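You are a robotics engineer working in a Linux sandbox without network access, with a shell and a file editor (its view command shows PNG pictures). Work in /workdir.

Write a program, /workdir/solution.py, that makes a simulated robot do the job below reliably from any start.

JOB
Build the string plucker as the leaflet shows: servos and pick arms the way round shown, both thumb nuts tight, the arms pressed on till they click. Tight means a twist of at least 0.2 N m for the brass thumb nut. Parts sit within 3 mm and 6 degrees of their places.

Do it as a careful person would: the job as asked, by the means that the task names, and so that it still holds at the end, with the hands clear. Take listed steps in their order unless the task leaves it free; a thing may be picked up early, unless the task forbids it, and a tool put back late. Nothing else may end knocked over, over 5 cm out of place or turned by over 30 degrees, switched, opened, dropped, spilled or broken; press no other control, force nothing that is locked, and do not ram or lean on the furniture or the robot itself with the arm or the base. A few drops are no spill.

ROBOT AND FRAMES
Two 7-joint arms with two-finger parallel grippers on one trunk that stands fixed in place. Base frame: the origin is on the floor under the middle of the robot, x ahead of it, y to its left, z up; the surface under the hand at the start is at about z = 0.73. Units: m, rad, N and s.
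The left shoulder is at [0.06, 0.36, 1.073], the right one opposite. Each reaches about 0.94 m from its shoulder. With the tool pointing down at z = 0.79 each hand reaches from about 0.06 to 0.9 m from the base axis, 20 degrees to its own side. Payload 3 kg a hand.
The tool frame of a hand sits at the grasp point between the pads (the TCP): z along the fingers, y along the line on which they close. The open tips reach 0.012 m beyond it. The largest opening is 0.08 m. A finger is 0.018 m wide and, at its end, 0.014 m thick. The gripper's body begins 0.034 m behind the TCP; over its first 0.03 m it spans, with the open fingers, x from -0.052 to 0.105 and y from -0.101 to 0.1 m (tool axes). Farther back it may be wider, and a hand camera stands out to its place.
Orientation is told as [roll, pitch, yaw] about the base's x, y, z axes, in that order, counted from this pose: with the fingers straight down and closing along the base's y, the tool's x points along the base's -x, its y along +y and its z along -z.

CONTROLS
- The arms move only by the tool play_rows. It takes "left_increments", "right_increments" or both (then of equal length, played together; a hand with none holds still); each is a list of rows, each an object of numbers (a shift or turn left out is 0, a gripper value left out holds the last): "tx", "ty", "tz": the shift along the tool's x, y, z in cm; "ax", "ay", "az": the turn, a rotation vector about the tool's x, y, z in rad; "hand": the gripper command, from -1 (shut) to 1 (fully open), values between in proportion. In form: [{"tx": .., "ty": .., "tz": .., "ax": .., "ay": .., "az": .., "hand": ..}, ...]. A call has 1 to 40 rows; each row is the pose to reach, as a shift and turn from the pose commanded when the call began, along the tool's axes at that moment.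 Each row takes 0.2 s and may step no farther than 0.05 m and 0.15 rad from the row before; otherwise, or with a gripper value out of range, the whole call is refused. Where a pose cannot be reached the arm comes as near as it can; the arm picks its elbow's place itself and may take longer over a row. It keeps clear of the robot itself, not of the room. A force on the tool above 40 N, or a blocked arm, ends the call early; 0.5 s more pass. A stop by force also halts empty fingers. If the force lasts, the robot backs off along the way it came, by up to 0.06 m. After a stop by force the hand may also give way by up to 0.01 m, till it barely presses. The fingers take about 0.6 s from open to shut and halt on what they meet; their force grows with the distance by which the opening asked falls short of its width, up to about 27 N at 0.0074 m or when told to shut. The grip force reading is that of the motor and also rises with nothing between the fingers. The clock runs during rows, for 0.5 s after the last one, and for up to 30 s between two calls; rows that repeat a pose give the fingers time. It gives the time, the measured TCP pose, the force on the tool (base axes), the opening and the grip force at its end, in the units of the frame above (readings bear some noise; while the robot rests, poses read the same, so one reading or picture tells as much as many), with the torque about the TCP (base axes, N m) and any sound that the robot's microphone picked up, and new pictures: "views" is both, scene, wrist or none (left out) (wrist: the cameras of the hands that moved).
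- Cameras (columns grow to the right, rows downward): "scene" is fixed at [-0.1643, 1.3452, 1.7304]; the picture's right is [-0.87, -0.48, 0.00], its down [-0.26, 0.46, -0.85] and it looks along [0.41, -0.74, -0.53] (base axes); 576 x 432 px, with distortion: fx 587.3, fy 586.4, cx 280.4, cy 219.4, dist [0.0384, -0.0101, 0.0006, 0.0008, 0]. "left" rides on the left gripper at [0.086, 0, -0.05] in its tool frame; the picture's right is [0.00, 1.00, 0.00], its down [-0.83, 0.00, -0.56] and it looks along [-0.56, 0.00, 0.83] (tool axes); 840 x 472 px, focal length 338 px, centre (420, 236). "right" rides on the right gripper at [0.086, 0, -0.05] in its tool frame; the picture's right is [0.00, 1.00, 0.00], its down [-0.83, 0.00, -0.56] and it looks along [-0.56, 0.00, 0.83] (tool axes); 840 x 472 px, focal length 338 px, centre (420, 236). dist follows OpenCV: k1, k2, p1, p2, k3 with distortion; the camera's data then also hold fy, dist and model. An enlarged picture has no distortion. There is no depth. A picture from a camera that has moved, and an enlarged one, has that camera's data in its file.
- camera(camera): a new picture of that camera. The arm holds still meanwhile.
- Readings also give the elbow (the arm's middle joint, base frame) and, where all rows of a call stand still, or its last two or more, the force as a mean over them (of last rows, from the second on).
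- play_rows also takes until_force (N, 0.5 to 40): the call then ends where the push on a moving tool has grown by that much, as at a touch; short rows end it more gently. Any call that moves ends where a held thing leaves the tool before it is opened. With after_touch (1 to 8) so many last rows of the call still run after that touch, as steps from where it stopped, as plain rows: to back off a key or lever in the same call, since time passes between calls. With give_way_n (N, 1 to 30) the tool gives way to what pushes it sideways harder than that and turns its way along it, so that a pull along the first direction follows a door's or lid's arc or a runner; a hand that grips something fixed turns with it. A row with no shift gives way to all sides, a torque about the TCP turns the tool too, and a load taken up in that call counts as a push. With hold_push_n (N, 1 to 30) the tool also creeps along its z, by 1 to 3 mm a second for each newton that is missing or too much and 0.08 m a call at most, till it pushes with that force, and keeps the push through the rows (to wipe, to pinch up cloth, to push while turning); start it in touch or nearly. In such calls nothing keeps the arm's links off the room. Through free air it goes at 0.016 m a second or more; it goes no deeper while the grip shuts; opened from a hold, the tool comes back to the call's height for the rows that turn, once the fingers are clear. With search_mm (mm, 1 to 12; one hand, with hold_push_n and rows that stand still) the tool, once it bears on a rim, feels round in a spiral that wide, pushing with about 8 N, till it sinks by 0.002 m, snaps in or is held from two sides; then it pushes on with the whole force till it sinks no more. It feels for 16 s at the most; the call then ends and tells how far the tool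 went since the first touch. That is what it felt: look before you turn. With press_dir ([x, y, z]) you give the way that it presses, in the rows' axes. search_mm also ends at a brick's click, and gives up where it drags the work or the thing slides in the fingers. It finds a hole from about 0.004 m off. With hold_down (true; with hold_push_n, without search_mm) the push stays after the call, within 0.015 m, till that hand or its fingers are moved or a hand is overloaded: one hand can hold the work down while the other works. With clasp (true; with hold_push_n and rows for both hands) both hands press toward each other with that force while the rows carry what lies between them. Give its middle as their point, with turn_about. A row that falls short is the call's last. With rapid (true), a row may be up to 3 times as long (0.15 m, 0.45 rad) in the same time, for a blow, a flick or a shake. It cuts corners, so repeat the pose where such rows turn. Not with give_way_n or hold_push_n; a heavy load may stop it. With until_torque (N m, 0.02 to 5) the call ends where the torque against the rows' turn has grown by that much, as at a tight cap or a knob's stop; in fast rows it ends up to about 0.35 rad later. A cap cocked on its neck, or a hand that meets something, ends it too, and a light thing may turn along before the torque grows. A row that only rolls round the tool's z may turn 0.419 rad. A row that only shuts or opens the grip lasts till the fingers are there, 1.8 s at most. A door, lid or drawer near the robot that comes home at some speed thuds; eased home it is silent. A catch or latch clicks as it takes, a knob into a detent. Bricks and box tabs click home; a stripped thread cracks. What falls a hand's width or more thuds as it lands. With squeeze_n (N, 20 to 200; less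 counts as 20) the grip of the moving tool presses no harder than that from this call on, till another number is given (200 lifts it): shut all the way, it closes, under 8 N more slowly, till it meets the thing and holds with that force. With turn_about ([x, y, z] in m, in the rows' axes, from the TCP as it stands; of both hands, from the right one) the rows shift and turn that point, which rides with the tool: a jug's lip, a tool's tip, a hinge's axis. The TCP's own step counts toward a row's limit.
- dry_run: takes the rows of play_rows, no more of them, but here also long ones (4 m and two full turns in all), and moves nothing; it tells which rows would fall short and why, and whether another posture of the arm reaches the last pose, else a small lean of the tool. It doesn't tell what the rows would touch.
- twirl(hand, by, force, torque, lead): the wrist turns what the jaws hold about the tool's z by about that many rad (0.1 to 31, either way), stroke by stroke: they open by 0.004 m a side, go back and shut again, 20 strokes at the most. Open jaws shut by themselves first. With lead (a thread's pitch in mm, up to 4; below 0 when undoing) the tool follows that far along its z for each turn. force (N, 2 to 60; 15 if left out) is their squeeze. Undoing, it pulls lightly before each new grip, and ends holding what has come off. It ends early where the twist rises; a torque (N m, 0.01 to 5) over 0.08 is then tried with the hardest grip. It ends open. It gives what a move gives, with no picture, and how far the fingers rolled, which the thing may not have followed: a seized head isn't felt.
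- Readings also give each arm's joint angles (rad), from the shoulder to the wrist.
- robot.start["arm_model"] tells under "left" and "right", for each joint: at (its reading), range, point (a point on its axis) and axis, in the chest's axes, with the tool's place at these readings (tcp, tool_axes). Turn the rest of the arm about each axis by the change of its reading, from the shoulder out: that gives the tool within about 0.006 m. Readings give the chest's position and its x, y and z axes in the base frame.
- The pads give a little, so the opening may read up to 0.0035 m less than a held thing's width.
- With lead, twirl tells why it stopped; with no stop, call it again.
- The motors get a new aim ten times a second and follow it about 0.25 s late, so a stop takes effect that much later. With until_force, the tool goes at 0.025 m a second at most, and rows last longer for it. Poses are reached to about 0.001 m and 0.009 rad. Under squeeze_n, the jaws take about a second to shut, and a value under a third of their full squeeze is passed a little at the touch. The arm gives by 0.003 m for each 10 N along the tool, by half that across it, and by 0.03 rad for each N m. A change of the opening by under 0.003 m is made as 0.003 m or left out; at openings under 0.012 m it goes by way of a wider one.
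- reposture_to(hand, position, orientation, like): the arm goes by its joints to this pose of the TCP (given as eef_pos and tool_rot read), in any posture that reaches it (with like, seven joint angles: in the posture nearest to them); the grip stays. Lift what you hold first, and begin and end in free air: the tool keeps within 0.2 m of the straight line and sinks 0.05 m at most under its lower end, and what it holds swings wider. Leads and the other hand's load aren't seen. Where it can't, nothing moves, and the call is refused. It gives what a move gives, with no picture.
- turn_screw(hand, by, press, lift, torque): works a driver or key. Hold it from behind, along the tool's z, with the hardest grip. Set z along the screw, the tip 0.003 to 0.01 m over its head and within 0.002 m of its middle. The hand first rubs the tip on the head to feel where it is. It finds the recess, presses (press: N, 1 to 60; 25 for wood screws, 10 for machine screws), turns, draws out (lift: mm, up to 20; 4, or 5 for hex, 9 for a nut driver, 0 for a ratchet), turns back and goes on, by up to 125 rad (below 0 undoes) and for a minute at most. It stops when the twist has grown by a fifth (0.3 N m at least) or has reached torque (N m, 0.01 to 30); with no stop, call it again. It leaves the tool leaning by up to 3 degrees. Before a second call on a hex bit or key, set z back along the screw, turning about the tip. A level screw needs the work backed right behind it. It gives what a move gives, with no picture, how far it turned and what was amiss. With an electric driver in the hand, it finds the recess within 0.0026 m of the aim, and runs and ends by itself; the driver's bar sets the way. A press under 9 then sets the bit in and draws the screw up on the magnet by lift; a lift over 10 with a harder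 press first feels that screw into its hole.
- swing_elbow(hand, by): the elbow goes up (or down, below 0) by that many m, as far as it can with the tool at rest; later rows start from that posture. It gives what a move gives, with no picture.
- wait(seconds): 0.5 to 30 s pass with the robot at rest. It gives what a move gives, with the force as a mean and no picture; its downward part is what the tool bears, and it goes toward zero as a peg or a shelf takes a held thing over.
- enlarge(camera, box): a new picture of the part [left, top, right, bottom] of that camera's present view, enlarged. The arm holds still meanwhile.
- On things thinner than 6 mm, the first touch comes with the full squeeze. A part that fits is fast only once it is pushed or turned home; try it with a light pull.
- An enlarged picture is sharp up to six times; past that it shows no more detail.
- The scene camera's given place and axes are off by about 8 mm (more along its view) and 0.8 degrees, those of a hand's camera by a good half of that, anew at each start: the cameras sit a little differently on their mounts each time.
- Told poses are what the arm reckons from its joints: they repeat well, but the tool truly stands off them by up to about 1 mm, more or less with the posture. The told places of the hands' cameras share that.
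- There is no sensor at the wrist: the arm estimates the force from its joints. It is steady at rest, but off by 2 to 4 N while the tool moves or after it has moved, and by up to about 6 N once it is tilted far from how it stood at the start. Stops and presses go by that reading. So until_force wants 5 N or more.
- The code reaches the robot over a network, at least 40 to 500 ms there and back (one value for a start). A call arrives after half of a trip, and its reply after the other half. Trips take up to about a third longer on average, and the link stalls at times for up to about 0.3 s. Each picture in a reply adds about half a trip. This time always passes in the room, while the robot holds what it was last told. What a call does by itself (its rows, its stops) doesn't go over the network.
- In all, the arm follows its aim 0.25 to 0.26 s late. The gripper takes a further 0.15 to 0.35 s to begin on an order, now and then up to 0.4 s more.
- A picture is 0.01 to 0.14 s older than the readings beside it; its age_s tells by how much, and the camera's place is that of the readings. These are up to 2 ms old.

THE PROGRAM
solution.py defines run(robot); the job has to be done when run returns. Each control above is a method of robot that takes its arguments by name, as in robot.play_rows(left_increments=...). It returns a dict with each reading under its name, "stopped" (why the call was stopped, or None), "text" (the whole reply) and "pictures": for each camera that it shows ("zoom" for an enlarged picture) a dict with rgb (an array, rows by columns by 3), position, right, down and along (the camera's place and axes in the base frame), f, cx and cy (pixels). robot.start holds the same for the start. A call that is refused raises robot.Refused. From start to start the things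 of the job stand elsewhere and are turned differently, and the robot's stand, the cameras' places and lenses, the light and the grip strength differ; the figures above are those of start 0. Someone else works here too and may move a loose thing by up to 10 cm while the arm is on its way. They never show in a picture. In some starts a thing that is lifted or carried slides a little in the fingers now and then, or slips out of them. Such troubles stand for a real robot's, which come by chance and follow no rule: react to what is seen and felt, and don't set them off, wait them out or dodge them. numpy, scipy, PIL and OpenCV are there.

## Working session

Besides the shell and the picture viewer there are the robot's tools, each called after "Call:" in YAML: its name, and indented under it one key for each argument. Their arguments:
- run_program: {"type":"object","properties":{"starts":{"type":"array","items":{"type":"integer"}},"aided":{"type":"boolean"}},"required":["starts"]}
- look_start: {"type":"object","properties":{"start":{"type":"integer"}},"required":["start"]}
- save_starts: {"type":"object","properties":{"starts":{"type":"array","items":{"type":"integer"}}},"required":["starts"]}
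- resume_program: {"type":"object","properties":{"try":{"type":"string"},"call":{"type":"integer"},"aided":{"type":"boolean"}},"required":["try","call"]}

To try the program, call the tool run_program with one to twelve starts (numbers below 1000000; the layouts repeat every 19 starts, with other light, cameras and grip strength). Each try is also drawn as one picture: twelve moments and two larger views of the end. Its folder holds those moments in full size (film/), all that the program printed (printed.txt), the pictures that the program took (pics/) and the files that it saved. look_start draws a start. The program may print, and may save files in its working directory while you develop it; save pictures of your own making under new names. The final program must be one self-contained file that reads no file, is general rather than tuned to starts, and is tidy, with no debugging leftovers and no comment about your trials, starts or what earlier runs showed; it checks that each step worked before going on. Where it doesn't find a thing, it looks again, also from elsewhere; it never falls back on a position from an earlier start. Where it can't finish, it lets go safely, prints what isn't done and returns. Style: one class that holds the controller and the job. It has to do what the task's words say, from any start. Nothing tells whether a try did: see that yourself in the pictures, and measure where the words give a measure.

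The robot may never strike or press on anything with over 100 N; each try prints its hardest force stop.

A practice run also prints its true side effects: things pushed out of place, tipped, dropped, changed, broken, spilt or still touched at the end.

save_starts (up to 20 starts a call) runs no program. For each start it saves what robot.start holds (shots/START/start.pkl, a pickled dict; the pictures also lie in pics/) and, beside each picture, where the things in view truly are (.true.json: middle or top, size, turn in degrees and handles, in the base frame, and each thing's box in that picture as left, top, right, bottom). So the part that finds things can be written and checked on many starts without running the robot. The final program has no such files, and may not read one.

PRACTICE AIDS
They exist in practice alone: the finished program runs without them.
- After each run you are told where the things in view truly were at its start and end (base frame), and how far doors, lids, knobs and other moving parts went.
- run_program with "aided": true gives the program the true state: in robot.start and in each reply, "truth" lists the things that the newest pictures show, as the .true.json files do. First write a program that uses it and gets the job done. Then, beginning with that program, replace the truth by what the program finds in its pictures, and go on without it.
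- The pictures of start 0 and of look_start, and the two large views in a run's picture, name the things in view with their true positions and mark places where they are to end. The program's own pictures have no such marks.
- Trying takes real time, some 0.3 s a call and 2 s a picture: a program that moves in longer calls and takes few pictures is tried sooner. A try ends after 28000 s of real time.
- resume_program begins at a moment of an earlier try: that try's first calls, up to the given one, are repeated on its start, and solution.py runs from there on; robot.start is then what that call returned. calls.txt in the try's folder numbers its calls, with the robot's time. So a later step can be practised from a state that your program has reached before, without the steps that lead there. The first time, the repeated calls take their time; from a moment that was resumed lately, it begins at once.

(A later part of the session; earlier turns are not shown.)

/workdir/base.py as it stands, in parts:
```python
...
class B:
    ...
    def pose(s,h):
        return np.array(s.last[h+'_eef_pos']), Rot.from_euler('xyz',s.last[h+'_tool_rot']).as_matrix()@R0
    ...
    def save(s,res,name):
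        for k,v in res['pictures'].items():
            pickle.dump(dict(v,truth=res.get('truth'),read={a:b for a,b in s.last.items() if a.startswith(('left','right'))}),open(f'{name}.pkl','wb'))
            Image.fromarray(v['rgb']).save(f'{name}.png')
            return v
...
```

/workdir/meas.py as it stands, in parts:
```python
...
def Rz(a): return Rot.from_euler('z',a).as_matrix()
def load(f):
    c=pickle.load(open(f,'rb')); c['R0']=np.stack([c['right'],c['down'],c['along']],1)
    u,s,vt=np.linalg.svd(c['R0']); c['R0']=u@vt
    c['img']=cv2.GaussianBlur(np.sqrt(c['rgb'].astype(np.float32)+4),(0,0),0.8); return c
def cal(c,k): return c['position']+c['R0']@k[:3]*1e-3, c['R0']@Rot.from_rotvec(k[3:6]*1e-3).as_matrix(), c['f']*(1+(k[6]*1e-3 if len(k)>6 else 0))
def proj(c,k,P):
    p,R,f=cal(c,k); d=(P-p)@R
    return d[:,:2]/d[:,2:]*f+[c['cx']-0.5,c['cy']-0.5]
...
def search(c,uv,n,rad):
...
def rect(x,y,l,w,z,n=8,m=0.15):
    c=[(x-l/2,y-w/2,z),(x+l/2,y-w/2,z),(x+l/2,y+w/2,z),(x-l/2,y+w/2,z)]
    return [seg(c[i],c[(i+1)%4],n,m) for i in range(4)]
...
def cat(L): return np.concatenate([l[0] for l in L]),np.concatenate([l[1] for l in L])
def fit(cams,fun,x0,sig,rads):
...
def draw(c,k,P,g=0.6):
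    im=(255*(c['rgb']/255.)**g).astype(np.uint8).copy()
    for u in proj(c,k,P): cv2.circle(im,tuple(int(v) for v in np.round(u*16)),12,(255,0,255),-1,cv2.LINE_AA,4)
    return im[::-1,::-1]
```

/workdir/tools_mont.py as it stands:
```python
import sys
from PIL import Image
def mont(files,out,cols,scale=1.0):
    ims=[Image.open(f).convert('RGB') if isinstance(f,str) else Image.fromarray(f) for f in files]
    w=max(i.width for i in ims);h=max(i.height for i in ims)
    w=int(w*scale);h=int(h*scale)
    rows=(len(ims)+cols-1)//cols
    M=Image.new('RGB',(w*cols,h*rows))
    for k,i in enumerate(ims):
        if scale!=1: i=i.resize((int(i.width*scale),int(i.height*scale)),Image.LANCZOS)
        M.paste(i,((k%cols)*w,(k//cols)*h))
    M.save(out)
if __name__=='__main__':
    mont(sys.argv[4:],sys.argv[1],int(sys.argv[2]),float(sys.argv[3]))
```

View /workdir/v/a.png

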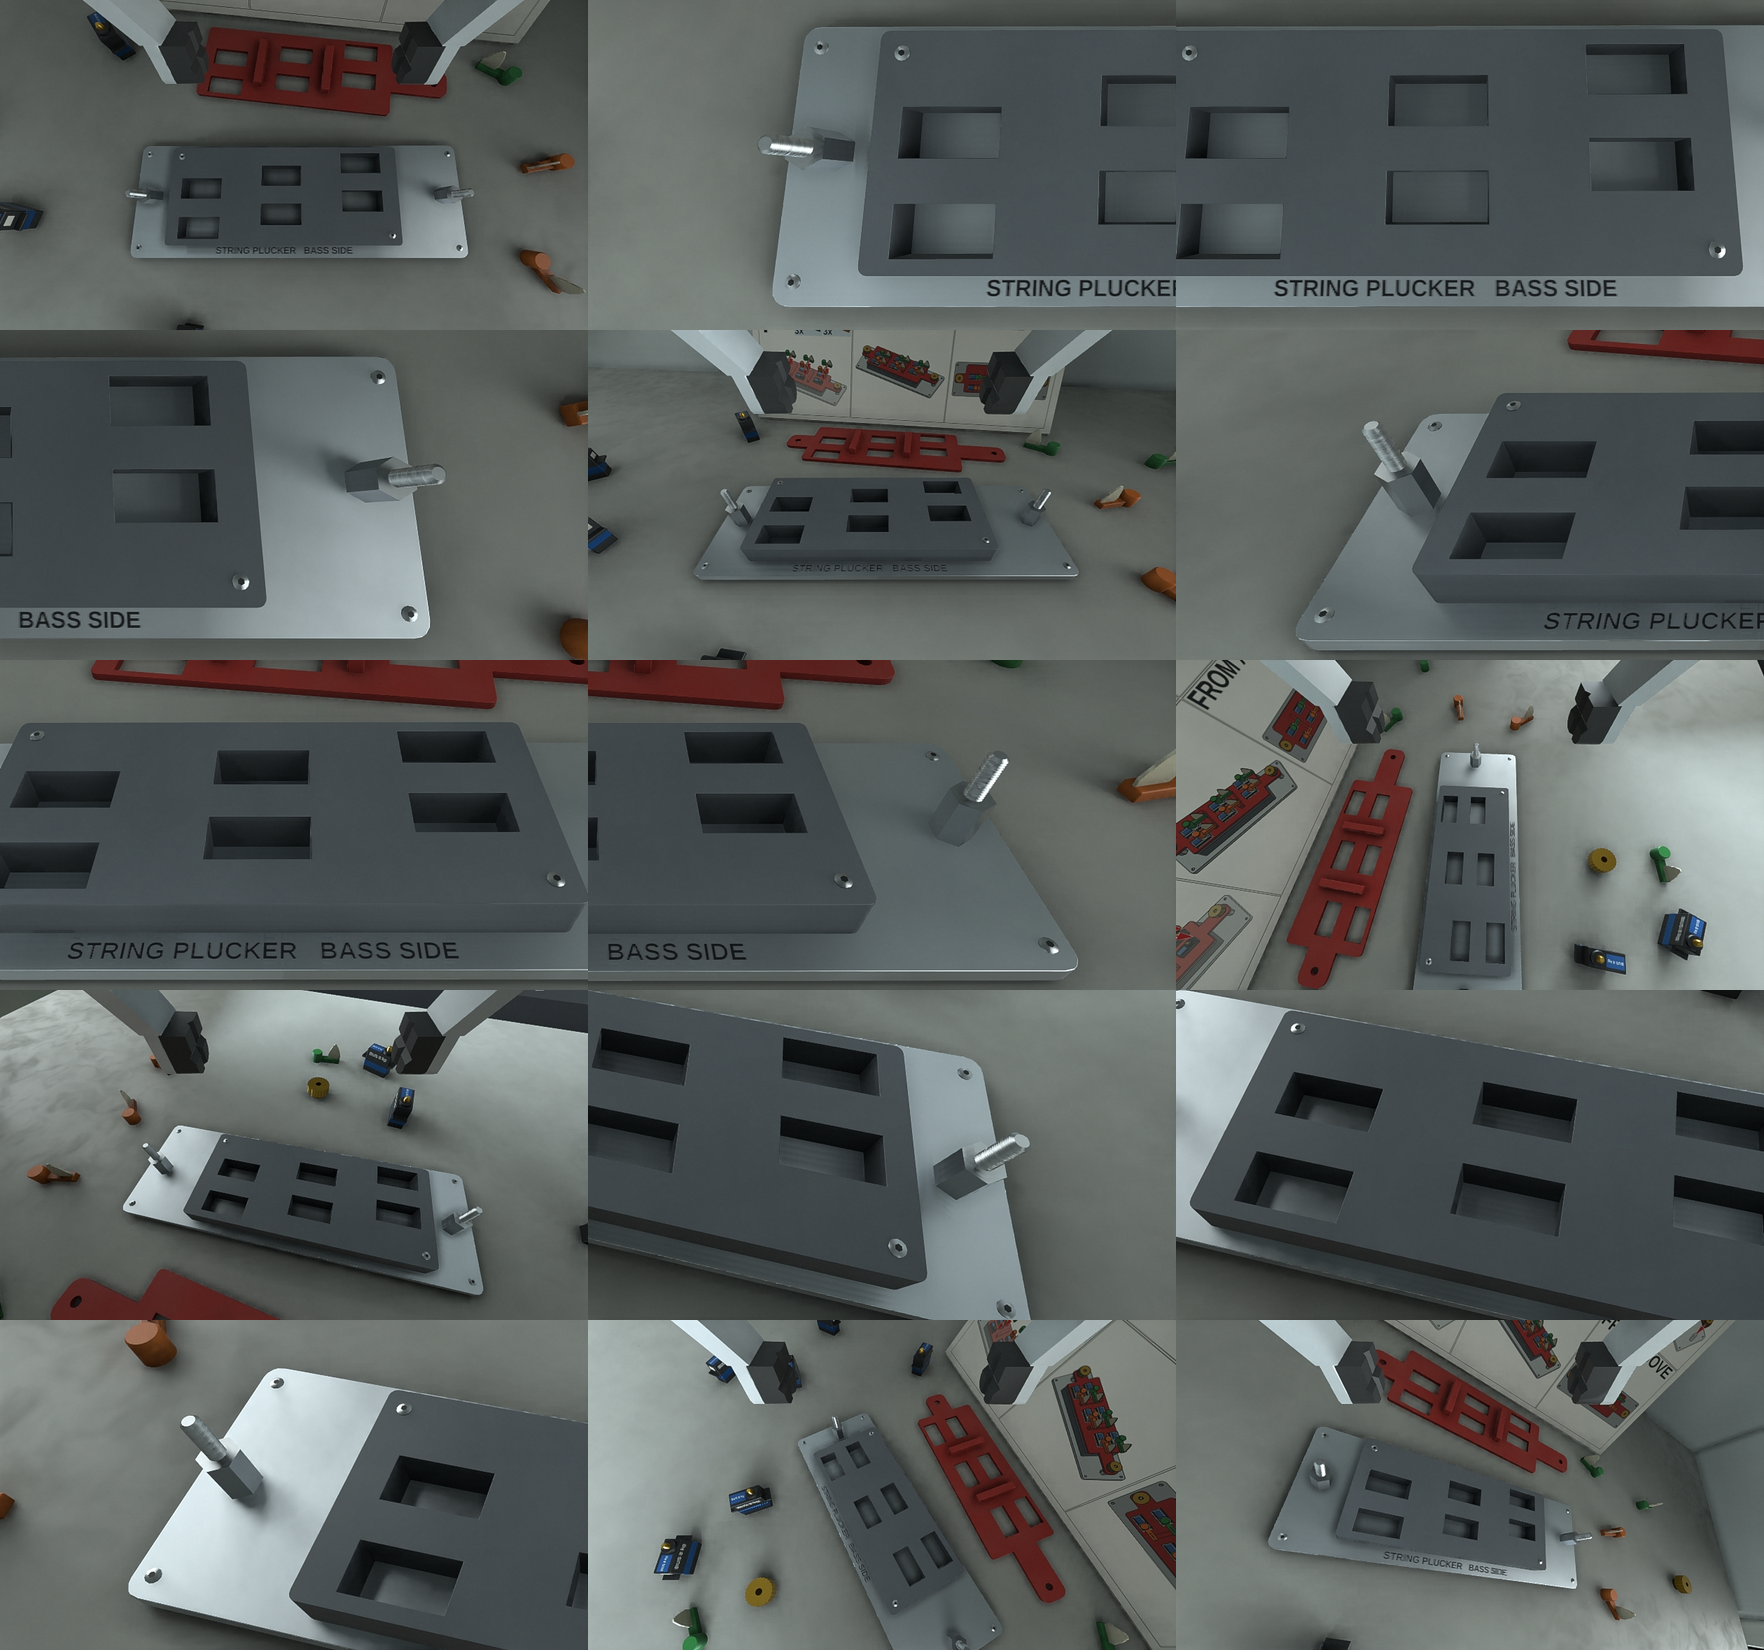

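```bash
cd /workdir; cat > m1.py <<'E'
from meas import *
from tools_mont import mont
import glob
d='runs/005_start0/'
fs=sorted(glob.glob(d+'fr*.pkl')); cams=[load(f) for f in fs]
# clicks: centre of middle pockets (+y one, -y one)
cl={0:[(281,176),(281,214)],4:[(869,496),(868,524)],8:[(1455,868),(1485,869)],9:[(310,1209),(317,1174)],13:[(867,1510),(894,1498)],14:[(1464,1494),(1460,1526)]}
def r0(x):
    o=[]
    for i,v in cl.items():
        P=np.array([[-10,16,0],[-10,-16,0]])*1e-3@Rz(x[9]).T+x[6:9]*1e-3
        u=np.array([[839-(a%588)/0.7,471-(b%330)/0.7] for a,b in v]); o.append((proj(cams[i],x[:6],P)-u).ravel())
    return np.concatenate(o+[x[:6]/5])
x=least_squares(r0,np.r_[np.zeros(6),645,105,754,np.radians(-83)]).x; print(x,r0(x))
def fun(x,c):
    k=x[:7]; px,sy,ry,l,w,x0=x[11:17]; bl,bw,bx,bz,L,W=x[17:23]
    Ls=[]
    for i in(-1,0,1):
        for j in(-.5,.5): Ls+=rect(x0+i*px,i*sy+j*ry,l,w,0)
    if full: Ls+=rect(bx,0,bl,bw,0,20,0.1)+rect(0,0,L,W,bz,20,0.1)
    P,T=cat(Ls); R=Rz(x[10]*1e-3)
    return k,(P@R.T+x[7:10])*1e-3,T@R.T
x0=np.r_[x[:6],0,x[6:9],x[9]*1e3,66,10.5,31.5,33,17,-10,184,82,-10,-17,286,98]
sig=np.r_[np.full(6,10),1e-3,np.full(16,20)]
full=False
x=fit(cams,fun,x0,sig,[2,1.5,1,0.6,0.4]); print(x)
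full=True
x=fit(cams,fun,x,sig,[3,2,1.5,1,0.6,0.4]); print(x)
np.save('k0.npy',x)
mont([draw(c,*fun(x,c)[:2]) for c in cams],'v/a.png',3,0.75)
sig[6]=20
x=fit(cams,fun,x,sig,[0.6,0.4]); print(x)
E
python3 m1.py
```

```text
[  3.659   4.475 -45.748   3.804   1.206  -0.938 646.087 111.721 756.026  -1.424] [  0.702  -3.191  -0.054   5.648  -0.263  -5.306  -1.186   1.416  -1.401  -0.829   3.21   -0.334  -2.015   4.751   1.258  -4.004 -35.213  17.743  35.257 -16.735   0.919  -2.283  -1.219   2.614
   0.732   0.895  -9.15    0.761   0.241  -0.188]
res mm [(89, 0.238), (44, 0.081), (77, 0.068), (31, 0.07), (83, 0.376), (28, 0.15), (56, 0.131), (17, 0.238), (108, 0.407), (75, 0.085), (56, 0.037), (69, 0.042), (18, 0.047), (120, 0.715), (102, 0.15)]
[    5.412     5.198   -41.63      6.97     -4.706    18.903    -0.      645.789   111.321   756.42  -1471.073    63.54     12.569    34.646    37.579    17.175    -9.628   184.       82.
   -10.      -17.      286.       98.   ]
res mm [(181, 0.104), (88, 0.059), (167, 0.056), (71, 0.071), (162, 0.23), (67, 0.041), (119, 0.045), (44, 0.046), (170, 0.209), (174, 0.118), (90, 0.023), (127, 0.02), (44, 0.023), (177, 0.169), (164, 0.439)]
[    2.103    -3.272     3.627    -1.546     5.458    -4.31     -0.      645.217   109.361   755.233 -1445.89     53.56     10.287    30.917    32.294    16.708    -8.587   149.701    68.225
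    -7.718   -10.157   235.12     84.511]
res mm [(180, 0.092), (88, 0.069), (167, 0.06), (70, 0.076), (163, 0.234), (69, 0.042), (119, 0.042), (44, 0.034), (169, 0.201), (173, 0.124), (89, 0.023), (127, 0.022), (44, 0.022), (176, 0.162), (164, 0.425)]
[    2.125    -3.199     3.909    -1.691     5.374    -4.317    -4.66    645.235   109.337   755.315 -1445.896    53.712    10.317    30.997    32.367    16.755    -8.654   150.104    68.41
    -7.765   -10.139   235.759    84.753]
```

View /workdir/v/a.png

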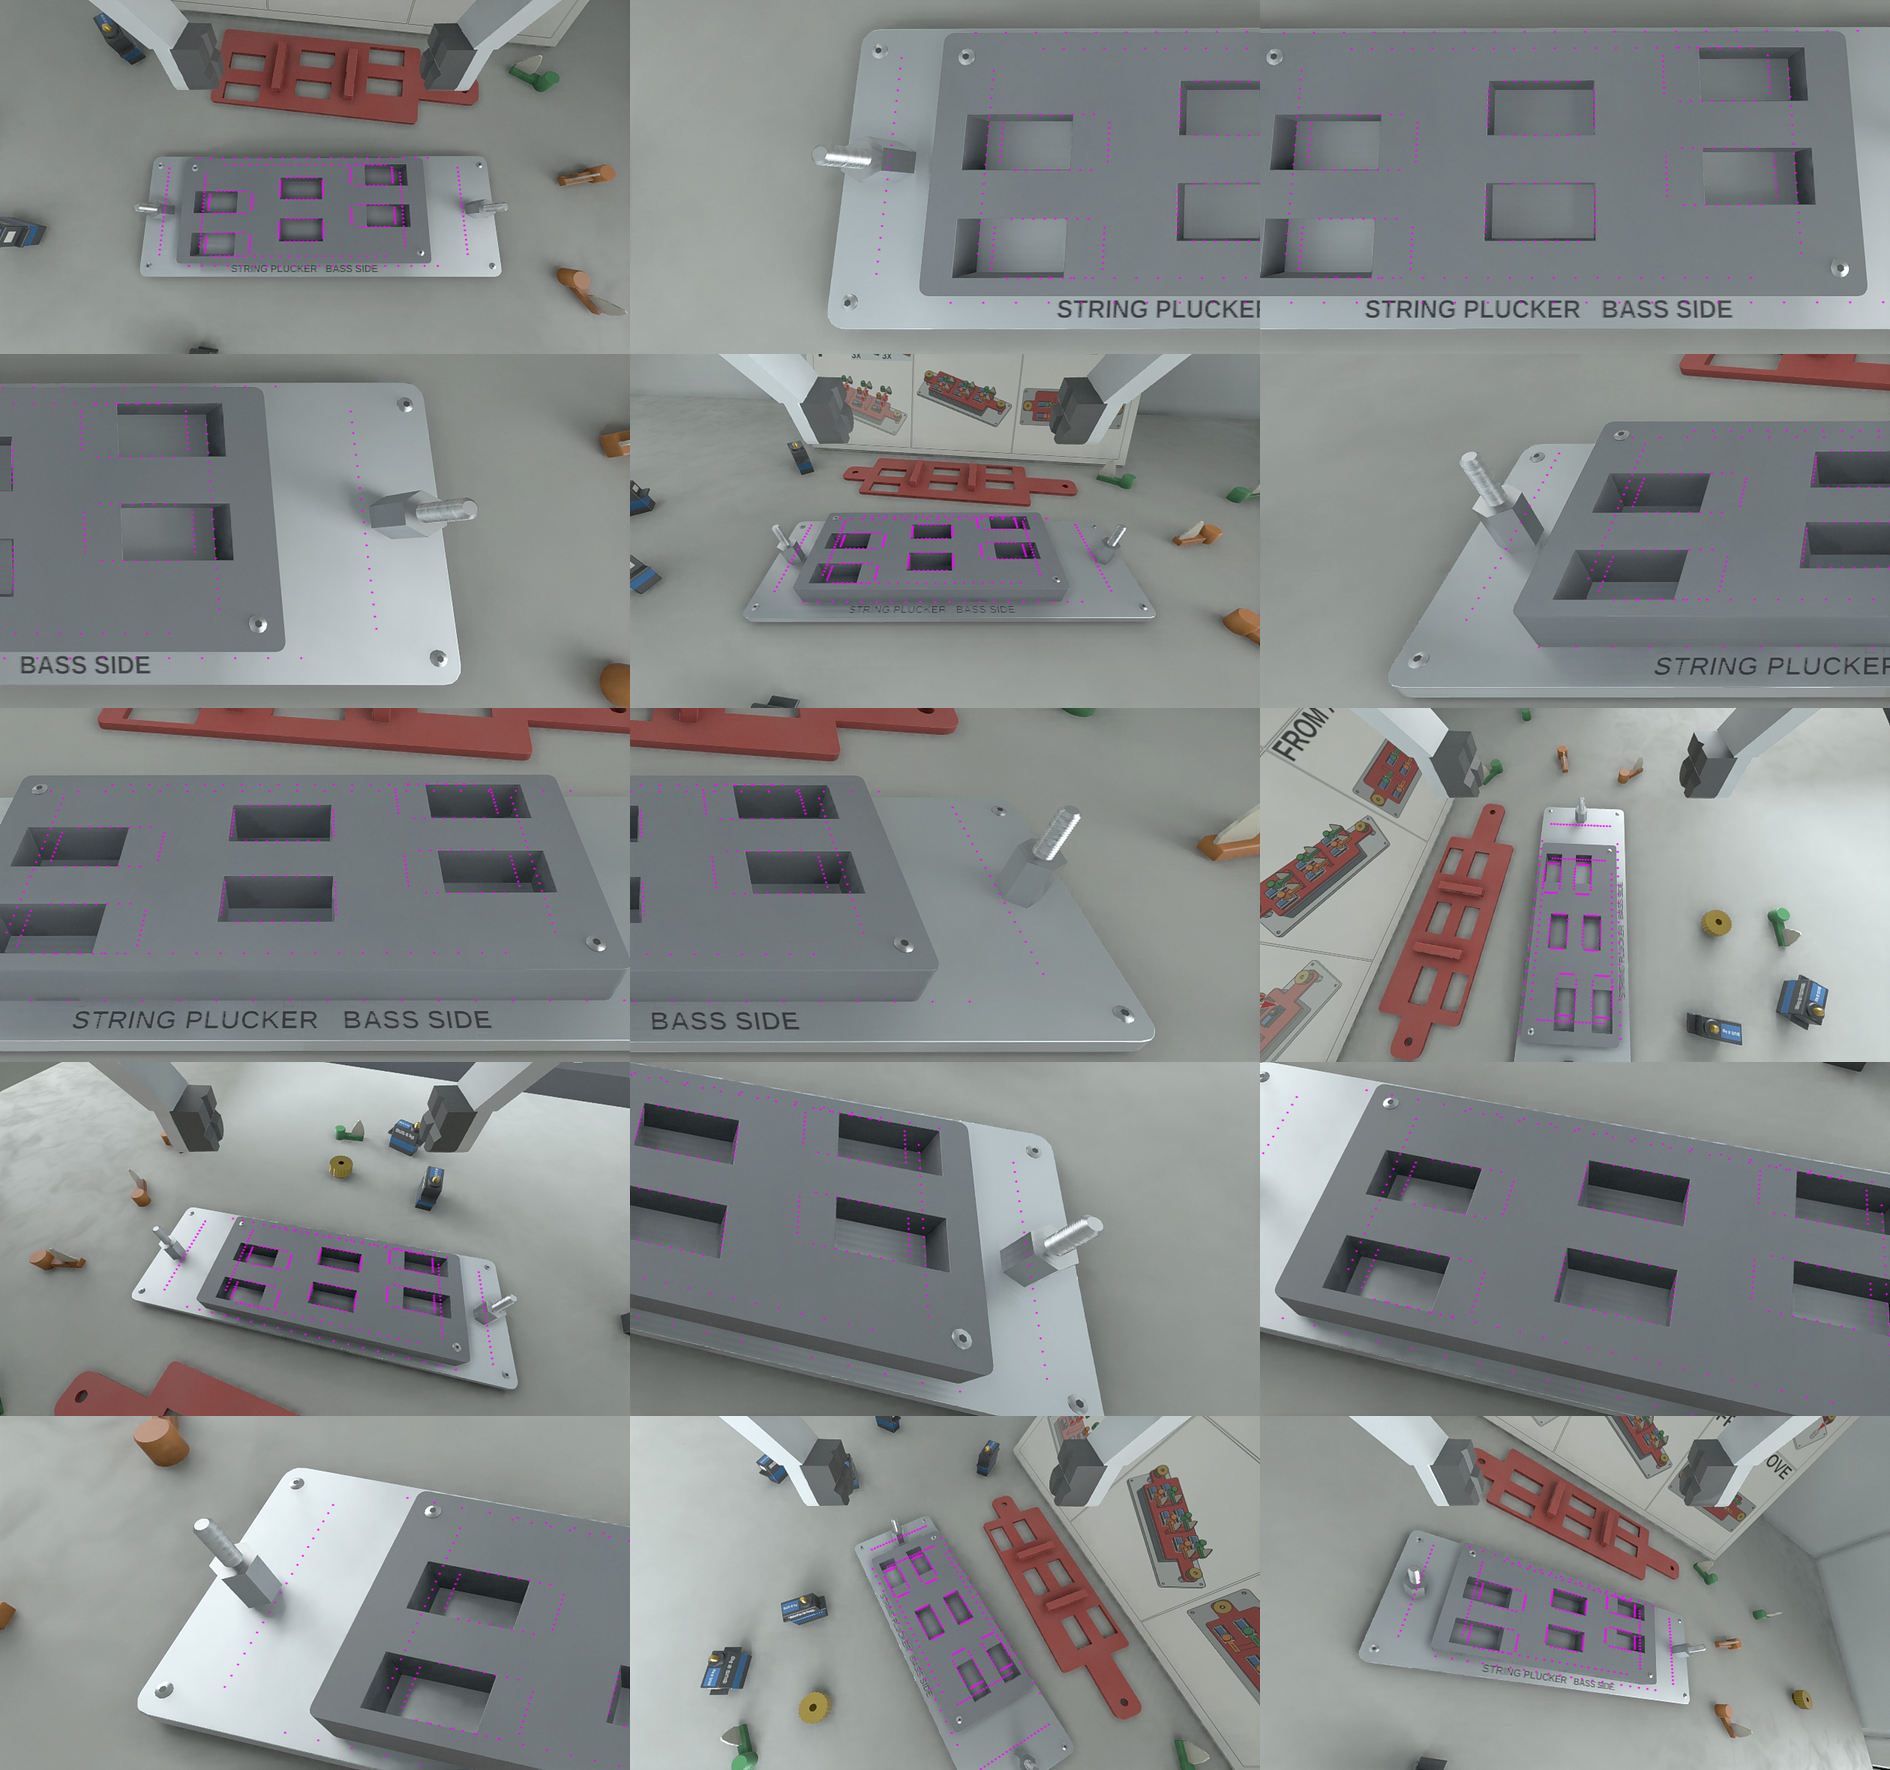

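```bash
cd /workdir; python3 - <<'E'
s=open('m1.py').read()
s=s.replace("x0=np.r_[x[:6],0,x[6:9],x[9]*1e3,66,10.5,31.5,33,17,-10,184,82,-10,-17,286,98]","x0=np.r_[2.1,-3.3,3.6,-1.5,5.5,-4.3,0,645.7,105.4,755.2,-1446,65,10.3,31,32,16.8,-12.6,184,82,-12.6,-17,286,98]")
s=s.replace("[2,1.5,1,0.6,0.4]","[2,2,1.5,1,1,0.6,0.4]").replace("for c in cams],'v/a.png',3,0.75","for c in [cams[i] for i in (1,3,7,10,13,14)]],'v/a.png',2,0.8")
open('m1.py','w').write(s)
E
python3 m1.py
```

```text
[  3.659   4.475 -45.748   3.804   1.206  -0.938 646.087 111.721 756.026  -1.424] [  0.702  -3.191  -0.054   5.648  -0.263  -5.306  -1.186   1.416  -1.401  -0.829   3.21   -0.334  -2.015   4.751   1.258  -4.004 -35.213  17.743  35.257 -16.735   0.919  -2.283  -1.219   2.614
   0.732   0.895  -9.15    0.761   0.241  -0.188]
res mm [(192, 0.074), (103, 0.099), (186, 0.085), (80, 0.103), (192, 0.495), (75, 0.074), (109, 0.018), (32, 0.034), (189, 0.118), (189, 0.08), (118, 0.027), (168, 0.019), (72, 0.025), (192, 0.142), (189, 0.245)]
[    2.313    -2.045    -0.719     1.015     5.071    -5.607     0.      645.824   105.539   755.813 -1445.254    65.972    10.553    31.51     32.903    17.03    -12.725   184.       82.
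   -12.6     -17.      286.       98.   ]
res mm [(318, 0.076), (170, 0.093), (258, 0.105), (144, 0.114), (319, 0.378), (142, 0.136), (167, 0.035), (58, 0.051), (299, 0.106), (311, 0.084), (182, 0.029), (227, 0.028), (119, 0.041), (303, 0.213), (306, 0.275)]
[    2.041    -2.013    -0.385     1.657     6.724    -7.975     0.      645.982   104.266   755.693 -1442.135    65.912    10.524    31.461    32.866    17.002   -14.011   187.499    79.825
   -12.121   -15.25    284.723    97.032]
res mm [(318, 0.078), (170, 0.089), (258, 0.099), (144, 0.109), (316, 0.26), (143, 0.141), (163, 0.032), (57, 0.055), (298, 0.101), (310, 0.076), (183, 0.028), (228, 0.027), (118, 0.041), (306, 0.204), (305, 0.284)]
[    2.012    -2.137    -0.519     1.47      6.839    -8.163     3.189   645.968   104.277   755.613 -1441.916    65.773    10.5      31.402    32.801    16.968   -13.972   187.1      79.688
   -12.101   -15.311   284.186    96.786]
```

View /workdir/v/a.png

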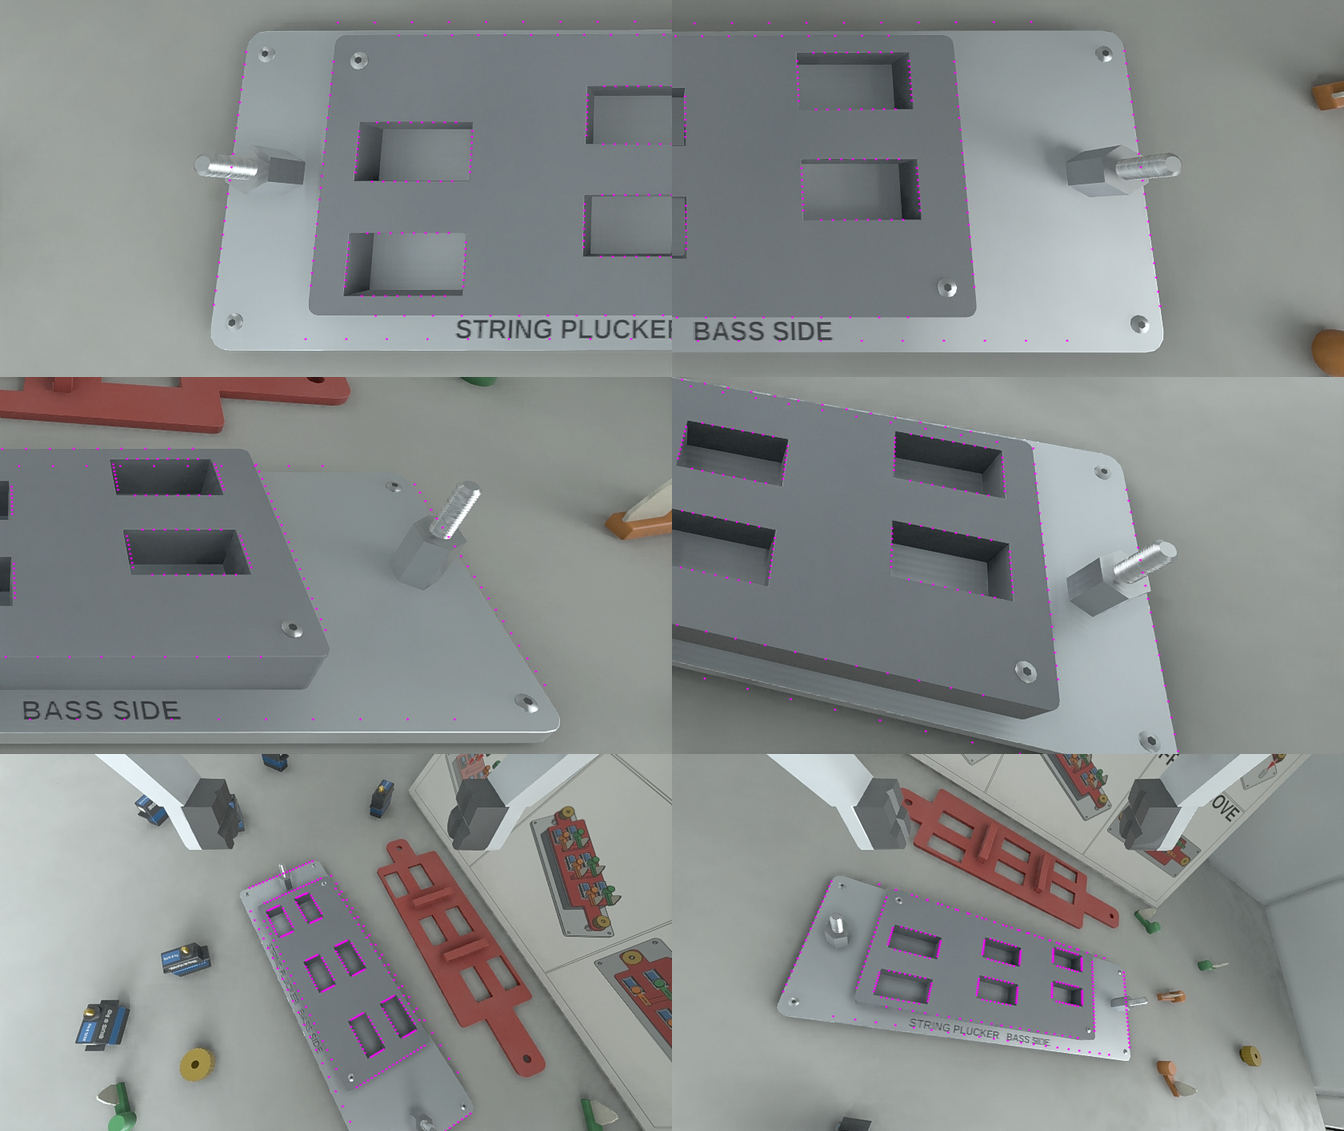

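```bash
cd /workdir; cat >> meas.py <<'E'
def ring(x,y,l,w,r,z,n=4):
    a=np.linspace(0,np.pi/2,n); o=[]
    for k,(sx,sy) in enumerate([(1,1),(-1,1),(-1,-1),(1,-1)]):
        o.append(np.c_[x+sx*(l/2-r)+r*np.cos(a+k*np.pi/2),y+sy*(w/2-r)+r*np.sin(a+k*np.pi/2),np.full(n,z)])
    return np.concatenate(o)
def disc(x,y,r,z,n=24,ph=0):
    a=np.arange(n)*2*np.pi/n+ph; return np.c_[x+r*np.cos(a),y+r*np.sin(a),np.full(n,z)]
def box(x,y,l,w,z0,z1,r=0.01,e=0.):
    if e==0: return np.r_[ring(x,y,l,w,r,z0),ring(x,y,l,w,r,z1)]
    return np.concatenate([ring(x,y,l-2*d,w-2*d,max(r-d,0.01),z) for d,z in[(e,z0),(.3*e,z0+.3*e),(0,z0+e),(0,z1-e),(.3*e,z1-.3*e),(e,z1)]])
def lathe(x,y,prof,n=24,ph=0): return np.concatenate([disc(x,y,r,z,n,ph) for r,z in prof])
def contour(solids,loops,eye,step):
    V=np.concatenate(solids+loops); o=0; E=[]
    w=V.mean(0)-eye; w/=np.linalg.norm(w); u=np.cross(w,[.3,.5,.1]); u/=np.linalg.norm(u); d=(V-eye)@np.c_[u,np.cross(w,u),w]; uv=(d[:,:2]/d[:,2:]*1000).astype(np.float32)
    for s in solids:
        h=cv2.convexHull(uv[o:o+len(s)],returnPoints=False)[:,0]+o; E+=list(zip(h,np.roll(h,-1))); o+=len(s)
    for l in loops:
        n=np.cross(l-l.mean(0),np.roll(l,-1,0)-l.mean(0)).sum(0); h=np.arange(len(l))+o
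        if n@(eye-l[0])>0.15*np.linalg.norm(n)*np.linalg.norm(eye-l[0]): E+=list(zip(h,np.roll(h,-1)))
        o+=len(l)
    E=np.array(E); L=np.linalg.norm(V[E[:,0]]-V[E[:,1]],axis=1); cs=np.r_[0,np.cumsum(L)]; s=np.arange(step/2,cs[-1],step); k=np.searchsorted(cs,s,'right')-1; t=(s-cs[k])/L[k]
    i,j=E[k].T; P=V[i]*(1-t[:,None])+V[j]*t[:,None]; vis=np.ones(len(P),bool)
    for s in solids:
        q=np.unique(ConvexHull(s).equations.round(5),axis=0); a=P@q[:,:3].T+q[:,3]+0.05; b=(eye-P)@q[:,:3].T
        tt=-a/np.where(abs(b)<1e-9,1e-9,b); lo=np.where(b<0,tt,0).max(1); hi=np.where(b>=0,tt,1).min(1); vis&=~(np.maximum(lo,0)<hi)
    return i[vis],j[vis],t[vis]
def fitm(cams,groups,k,pose,model,par,rads,step=1.,fix=(),free=(1.,3.),out=None,cols=2,scale=0.8,show=None):
    names=list(par); ng=max(groups)+1
    x0=np.r_[[par[n] for n in names],pose[:3],pose[3]*1e3,np.zeros(6*ng)]; m=len(names)
    sig=np.r_[[1e-3 if n in fix else 3 for n in names],10,10,10,100,np.tile([free[0]]*3+[free[1]]*3,ng)]
    def world(x,g,V):
        e=x[m+4+6*g:m+10+6*g]; R=Rot.from_rotvec(e[3:]*1e-3).as_matrix()@Rz(x[m+3]*1e-3); return R,(x[m:m+3]+e[:3])
    x=x0.copy()
    for rad in rads:
        S,Lp=model(**dict(zip(names,x))); V=np.concatenate(S+Lp); obs=[]
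        for c,g in zip(cams,groups):
            R,p=world(x,g,V); i,j,t=contour(S,Lp,R.T@(cal(c,k)[0]*1e3-p),step); t=t[:,None]
            W=(V@R.T+p)*1e-3; P=W[i]*(1-t)+W[j]*t; uv=proj(c,k,P); tn=proj(c,k,W[j])-proj(c,k,W[i]); tn/=np.linalg.norm(tn,axis=1)[:,None]; n=np.c_[tn[:,1],-tn[:,0]]
            sc=c['f']/np.linalg.norm(P.mean(0)-c['position'])*1e-3
            q,ok=search(c,uv,n,max(2,np.ceil(rad*sc))); obs.append((i,j,t,q,n,ok,sc,P))
        def res(x,split=False):
            S,Lp=model(**dict(zip(names,x))); V=np.concatenate(S+Lp); o=[]
            for c,g,(i,j,t,q,n,ok,sc,_) in zip(cams,groups,obs):
                R,p=world(x,g,V); W=(V@R.T+p)*1e-3
                o.append((((proj(c,k,W[i]*(1-t)+W[j]*t)-q)*n).sum(1)/sc)[ok])
            return o if split else np.concatenate(o)
        for it in range(2):
            r=res(x); J=np.stack([(res(x+e*1e-3)-r)*1e3 for e in np.eye(len(x))],1); dx=np.zeros(len(x))
            for _ in range(6):
                w=1/(1+((r+J@dx)/(rad/4))**2)/0.3**2
                dx=-np.linalg.solve(J.T@(J*w[:,None])+np.diag(sig**-2.),J.T@(w*r)+(x-x0)/sig**2)
            x=x+dx
    print('res',[(len(r),round(float(np.median(abs(r))),3)) for r in res(x,True)])
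    print({n:round(float(v),2) for n,v in zip(names,x)},x[m:m+4]); print(x[m+4:].reshape(-1,6))
    if out:
        from tools_mont import mont
        ims=[draw(c,k,o[-1]) for c,o in zip(cams,obs)]
        mont([ims[i] for i in show] if show else ims,out,cols,scale)
    return x
E
cat > m2.py <<'E'
from meas import *
import glob,sys
d='runs/005_start0/'; k=np.array([2.1,-2.0,-0.5,1.5,6.5,-7.5])
def frame(l,w,bx,bl,bw,z0,X,L,W,th,s0,s1,zs,zh,rs,rh):
    S=[box(bx,0,bl,bw,z0,0,4),box(X,0,L,W,z0-th,z0,6)]
    for s in(s0,s1): S+=[lathe(s,0,[(rs,zh),(rs,zs-1),(rs-1,zs)]),lathe(s,0,[(rh,z0),(rh,zh)],6,np.pi/6)]
    return S,[ring(i*66,i*10.5+j*31.5,l,w,0.01,0) for i in(-1,0,1) for j in(-.5,.5)]
def servo(l,w,h,tl,tw,t0,t1,b0,b1,be,sx,rb,hb,rs,hs,hc,rt,lx,ll,lw,wz,ww,wh):
    S=[box(0,0,l,w,0,h,1,1),box(0,0,tl,tw,t0,t1,.4,.4),box(0,0,l+be,w+be,b0,b1,.8),lathe(sx,0,[(rb,h-1),(rb,hb-.7),(rb-.7,hb)]),lathe(sx,0,[(rs,hb),(rs,hc),(rt,hs)])]
    return S,[ring(lx,0,ll,lw,.01,h+.05),ring(wz,0,wh,ww,.01,-l/2-.2)[:,::-1],ring(0,0,l+be,w+be,.8,b1),ring(0,0,l+be,w+be,.8,b0)]
def arm(r,h,c,e,w,bh,px,pw,pz,p2,z2,pt,H,th):
    o=np.array([(px-pw+1,bh),(px-pw,pz),(px-p2,z2),(px-pt,H),(px+pt,H),(px+p2,z2),(px+pw,pz),(px+pw-1,bh)])
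    return [lathe(0,0,[(r,0),(r,h-c),(r-c,h)]),box(e/2,0,e,w,0,bh,.8,.8),np.array([(a,y,b) for a,b in o for y in(-th/2,th/2)])],[disc(0,0,r-c,h)]
def plate(l,w,t,bx,bl,bw,X,L,W,s0,s1,rh,r0,r1,rw,rl,h):
    S=[box(bx,0,bl,bw,0,t,4),box(X,0,L,W,0,t,11),box(r0,0,rw,rl,t,h,.8,.8),box(r1,0,rw,rl,t,h,.8,.8)]
    return S,[ring(i*66,i*10.5+j*31.5,l,w,0.01,t) for i in(-1,0,1) for j in(-.5,.5)]+[disc(s,0,rh,t) for s in(s0,s1)]
a=sys.argv[1]
if a=='f':
    fs=sorted(glob.glob(d+'fr*.pkl')); cams=[load(f) for f in fs]
    g=[int(f[len(d)+2]) for f in fs]; g[0]=6;g[4]=7;g[9]=8
    fitm(cams,g,k,[644.2,118.15,755.7,-1.443],frame,dict(l=33,w=17,bx=2,bl=188,bw=80,z0=-18,X=14,L=286,W=98,th=4,s0=-111,s1=139,zs=20,zh=2,rs=3,rh=7),[1.5,1.5,1,.6,.4],2,out='v/a.png',show=[1,3,7,10])
if a=='s':
    cams=[load(d+f'sv{i}.pkl') for i in range(5)]
    fitm(cams,range(5),k,[511,398,730,np.radians(42)],servo,dict(l=32,w=16,h=29,tl=43,tw=15,t0=15,t1=17,b0=6.5,b1=14,be=.2,sx=8,rb=6.5,hb=32,rs=3,hs=38,hc=36,rt=1.7,lx=-7,ll=15.5,lw=10.4,wz=23,ww=8,wh=4.5),[2,1.5,1.5,1,1,.6,.4,.3],.7,out='v/b.png',show=[0,1,2,3])
if a=='a':
    cams=[load(d+f'arm{i}.pkl') for i in range(2,6)]
    fitm(cams,range(4),k,[441.7,62,730,np.radians(98)],arm,dict(r=7,h=14,c=.8,e=31,w=8,bh=6,px=23,pw=8,pz=10,p2=5,z2=20,pt=1,H=26,th=1.2),[2,1.5,1.5,1,1,.6,.4,.3],.7,out='v/c.png')
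if a=='p':
    fs=sorted(glob.glob(d+'pl?_*.pkl'))+[d+'fr2.pkl',d+'fr4.pkl',d+'fr1.pkl']; cams=[load(f) for f in fs]
    fitm(cams,[0,0,1,1,2,3,4],k,[775,124,730,np.radians(-90)],plate,dict(l=34,w=18,t=4,bx=2,bl=188,bw=78,X=14,L=278,W=28,s0=-111,s1=139,rh=3.7,r0=-33,r1=33,rw=8,rl=50,h=13),[2,2,1.5,1.5,1,1,.6,.4],1.5,out='v/d.png',show=[0,1,2,3])
E
for a in f s a p; do python3 m2.py $a; done; python3 tools_mont.py v/e.png 2 0.75 v/[abcd].png
```

```text
res [(854, 0.099), (422, 0.037), (556, 0.039), (376, 0.061), (864, 0.088), (461, 0.055), (597, 0.037), (388, 0.038), (750, 0.113), (889, 0.09), (452, 0.032), (500, 0.03), (327, 0.037), (785, 0.136), (855, 0.085)]
{'l': 32.92, 'w': 16.99, 'bx': 1.93, 'bl': 187.82, 'bw': 79.91, 'z0': -15.97, 'X': 14.01, 'L': 285.78, 'W': 97.17, 'th': 6.18, 's0': -112.02, 's1': 139.98, 'zs': 20.63, 'zh': 2.41, 'rs': 2.92, 'rh': 6.99} [  644.224   118.323   755.526 -1442.871]
[[ 0.025 -0.109  0.274  0.05  -3.069 -0.165]
 [ 0.234  0.645 -0.187 -0.956 -0.673  0.607]
 [-0.058 -0.23  -0.112 -2.135  1.268  0.368]
 [-0.171 -0.254 -0.112  1.472  2.276 -0.05 ]
 [-0.354 -0.074  0.002  1.105 -1.154 -0.582]
 [ 0.358 -0.346  0.135 -0.919 -0.038  0.12 ]
 [ 0.027 -0.104  0.211 -0.534  0.149 -0.24 ]
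 [ 0.067  0.686 -0.125 -0.997 -3.019 -0.416]
 [-0.127 -0.211 -0.089  1.305  2.171  0.36 ]]
res [(353, 0.024), (481, 0.017), (575, 0.032), (558, 0.03), (553, 0.02)]
{'l': 31.91, 'w': 15.92, 'h': 30.03, 'tl': 42.87, 'tw': 14.93, 't0': 16.15, 't1': 18.62, 'b0': 7.23, 'b1': 14.78, 'be': 0.24, 'sx': 7.97, 'rb': 6.51, 'hb': 32.96, 'rs': 2.92, 'hs': 37.98, 'hc': 36.2, 'rt': 1.64, 'lx': -7.49, 'll': 15.98, 'lw': 10.04, 'wz': 24.21, 'ww': 8.04, 'wh': 4.61} [510.688 397.98  730.455 730.604]
[[-0.896 -0.987  0.51  -0.274 -0.435  0.043]
 [-1.093  0.156  0.191  0.161 -1.368  0.465]
 [-0.25   0.875 -0.121  0.294 -0.925  0.07 ]
 [ 0.892  0.426 -0.41   1.008 -0.799 -0.511]
 [ 1.344 -0.471 -0.165  1.105 -1.075 -0.069]]
res [(283, 0.019), (280, 0.026), (275, 0.024), (292, 0.029)]
{'r': 7.0, 'h': 12.94, 'c': 0.8, 'e': 30.91, 'w': 8.01, 'bh': 5.98, 'px': 22.92, 'pw': 8.39, 'pz': 9.63, 'p2': 4.91, 'z2': 19.65, 'pt': 1.07, 'H': 25.75, 'th': 1.42} [ 441.177   62.331  730.421 1712.626]
[[ 0.097  0.489 -0.069  0.747  0.016  0.499]
 [ 0.359  0.373 -0.455 -0.306  0.109 -0.96 ]
 [-0.15  -0.171  0.088  0.857  0.989 -0.151]
 [-0.311 -0.687  0.44   0.939  0.687  0.614]]
res [(609, 0.051), (522, 0.03), (601, 0.035), (523, 0.033), (1003, 0.072), (1039, 0.108), (1079, 0.105)]
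{'l': 33.47, 'w': 17.5, 't': 3.57, 'bx': 1.92, 'bl': 191.82, 'bw': 77.91, 'X': 13.92, 'L': 279.56, 'W': 27.97, 's0': -112.06, 's1': 140.27, 'rh': 3.42, 'r0': -33.04, 'r1': 33.02, 'rw': 8.13, 'rl': 47.76, 'h': 12.7} [  773.174   124.464   730.756 -1566.8  ]
[[-0.037 -0.194  0.134 -2.399 -0.219 -0.433]
 [ 0.358  0.485  0.206 -1.245 -1.757 -0.324]
 [-0.213 -0.472 -0.177 -0.359  3.231  0.766]
 [-0.355 -0.302 -0.105  1.03   0.799  0.1  ]
 [ 0.229  0.487 -0.051 -1.197  1.66  -0.104]]
```

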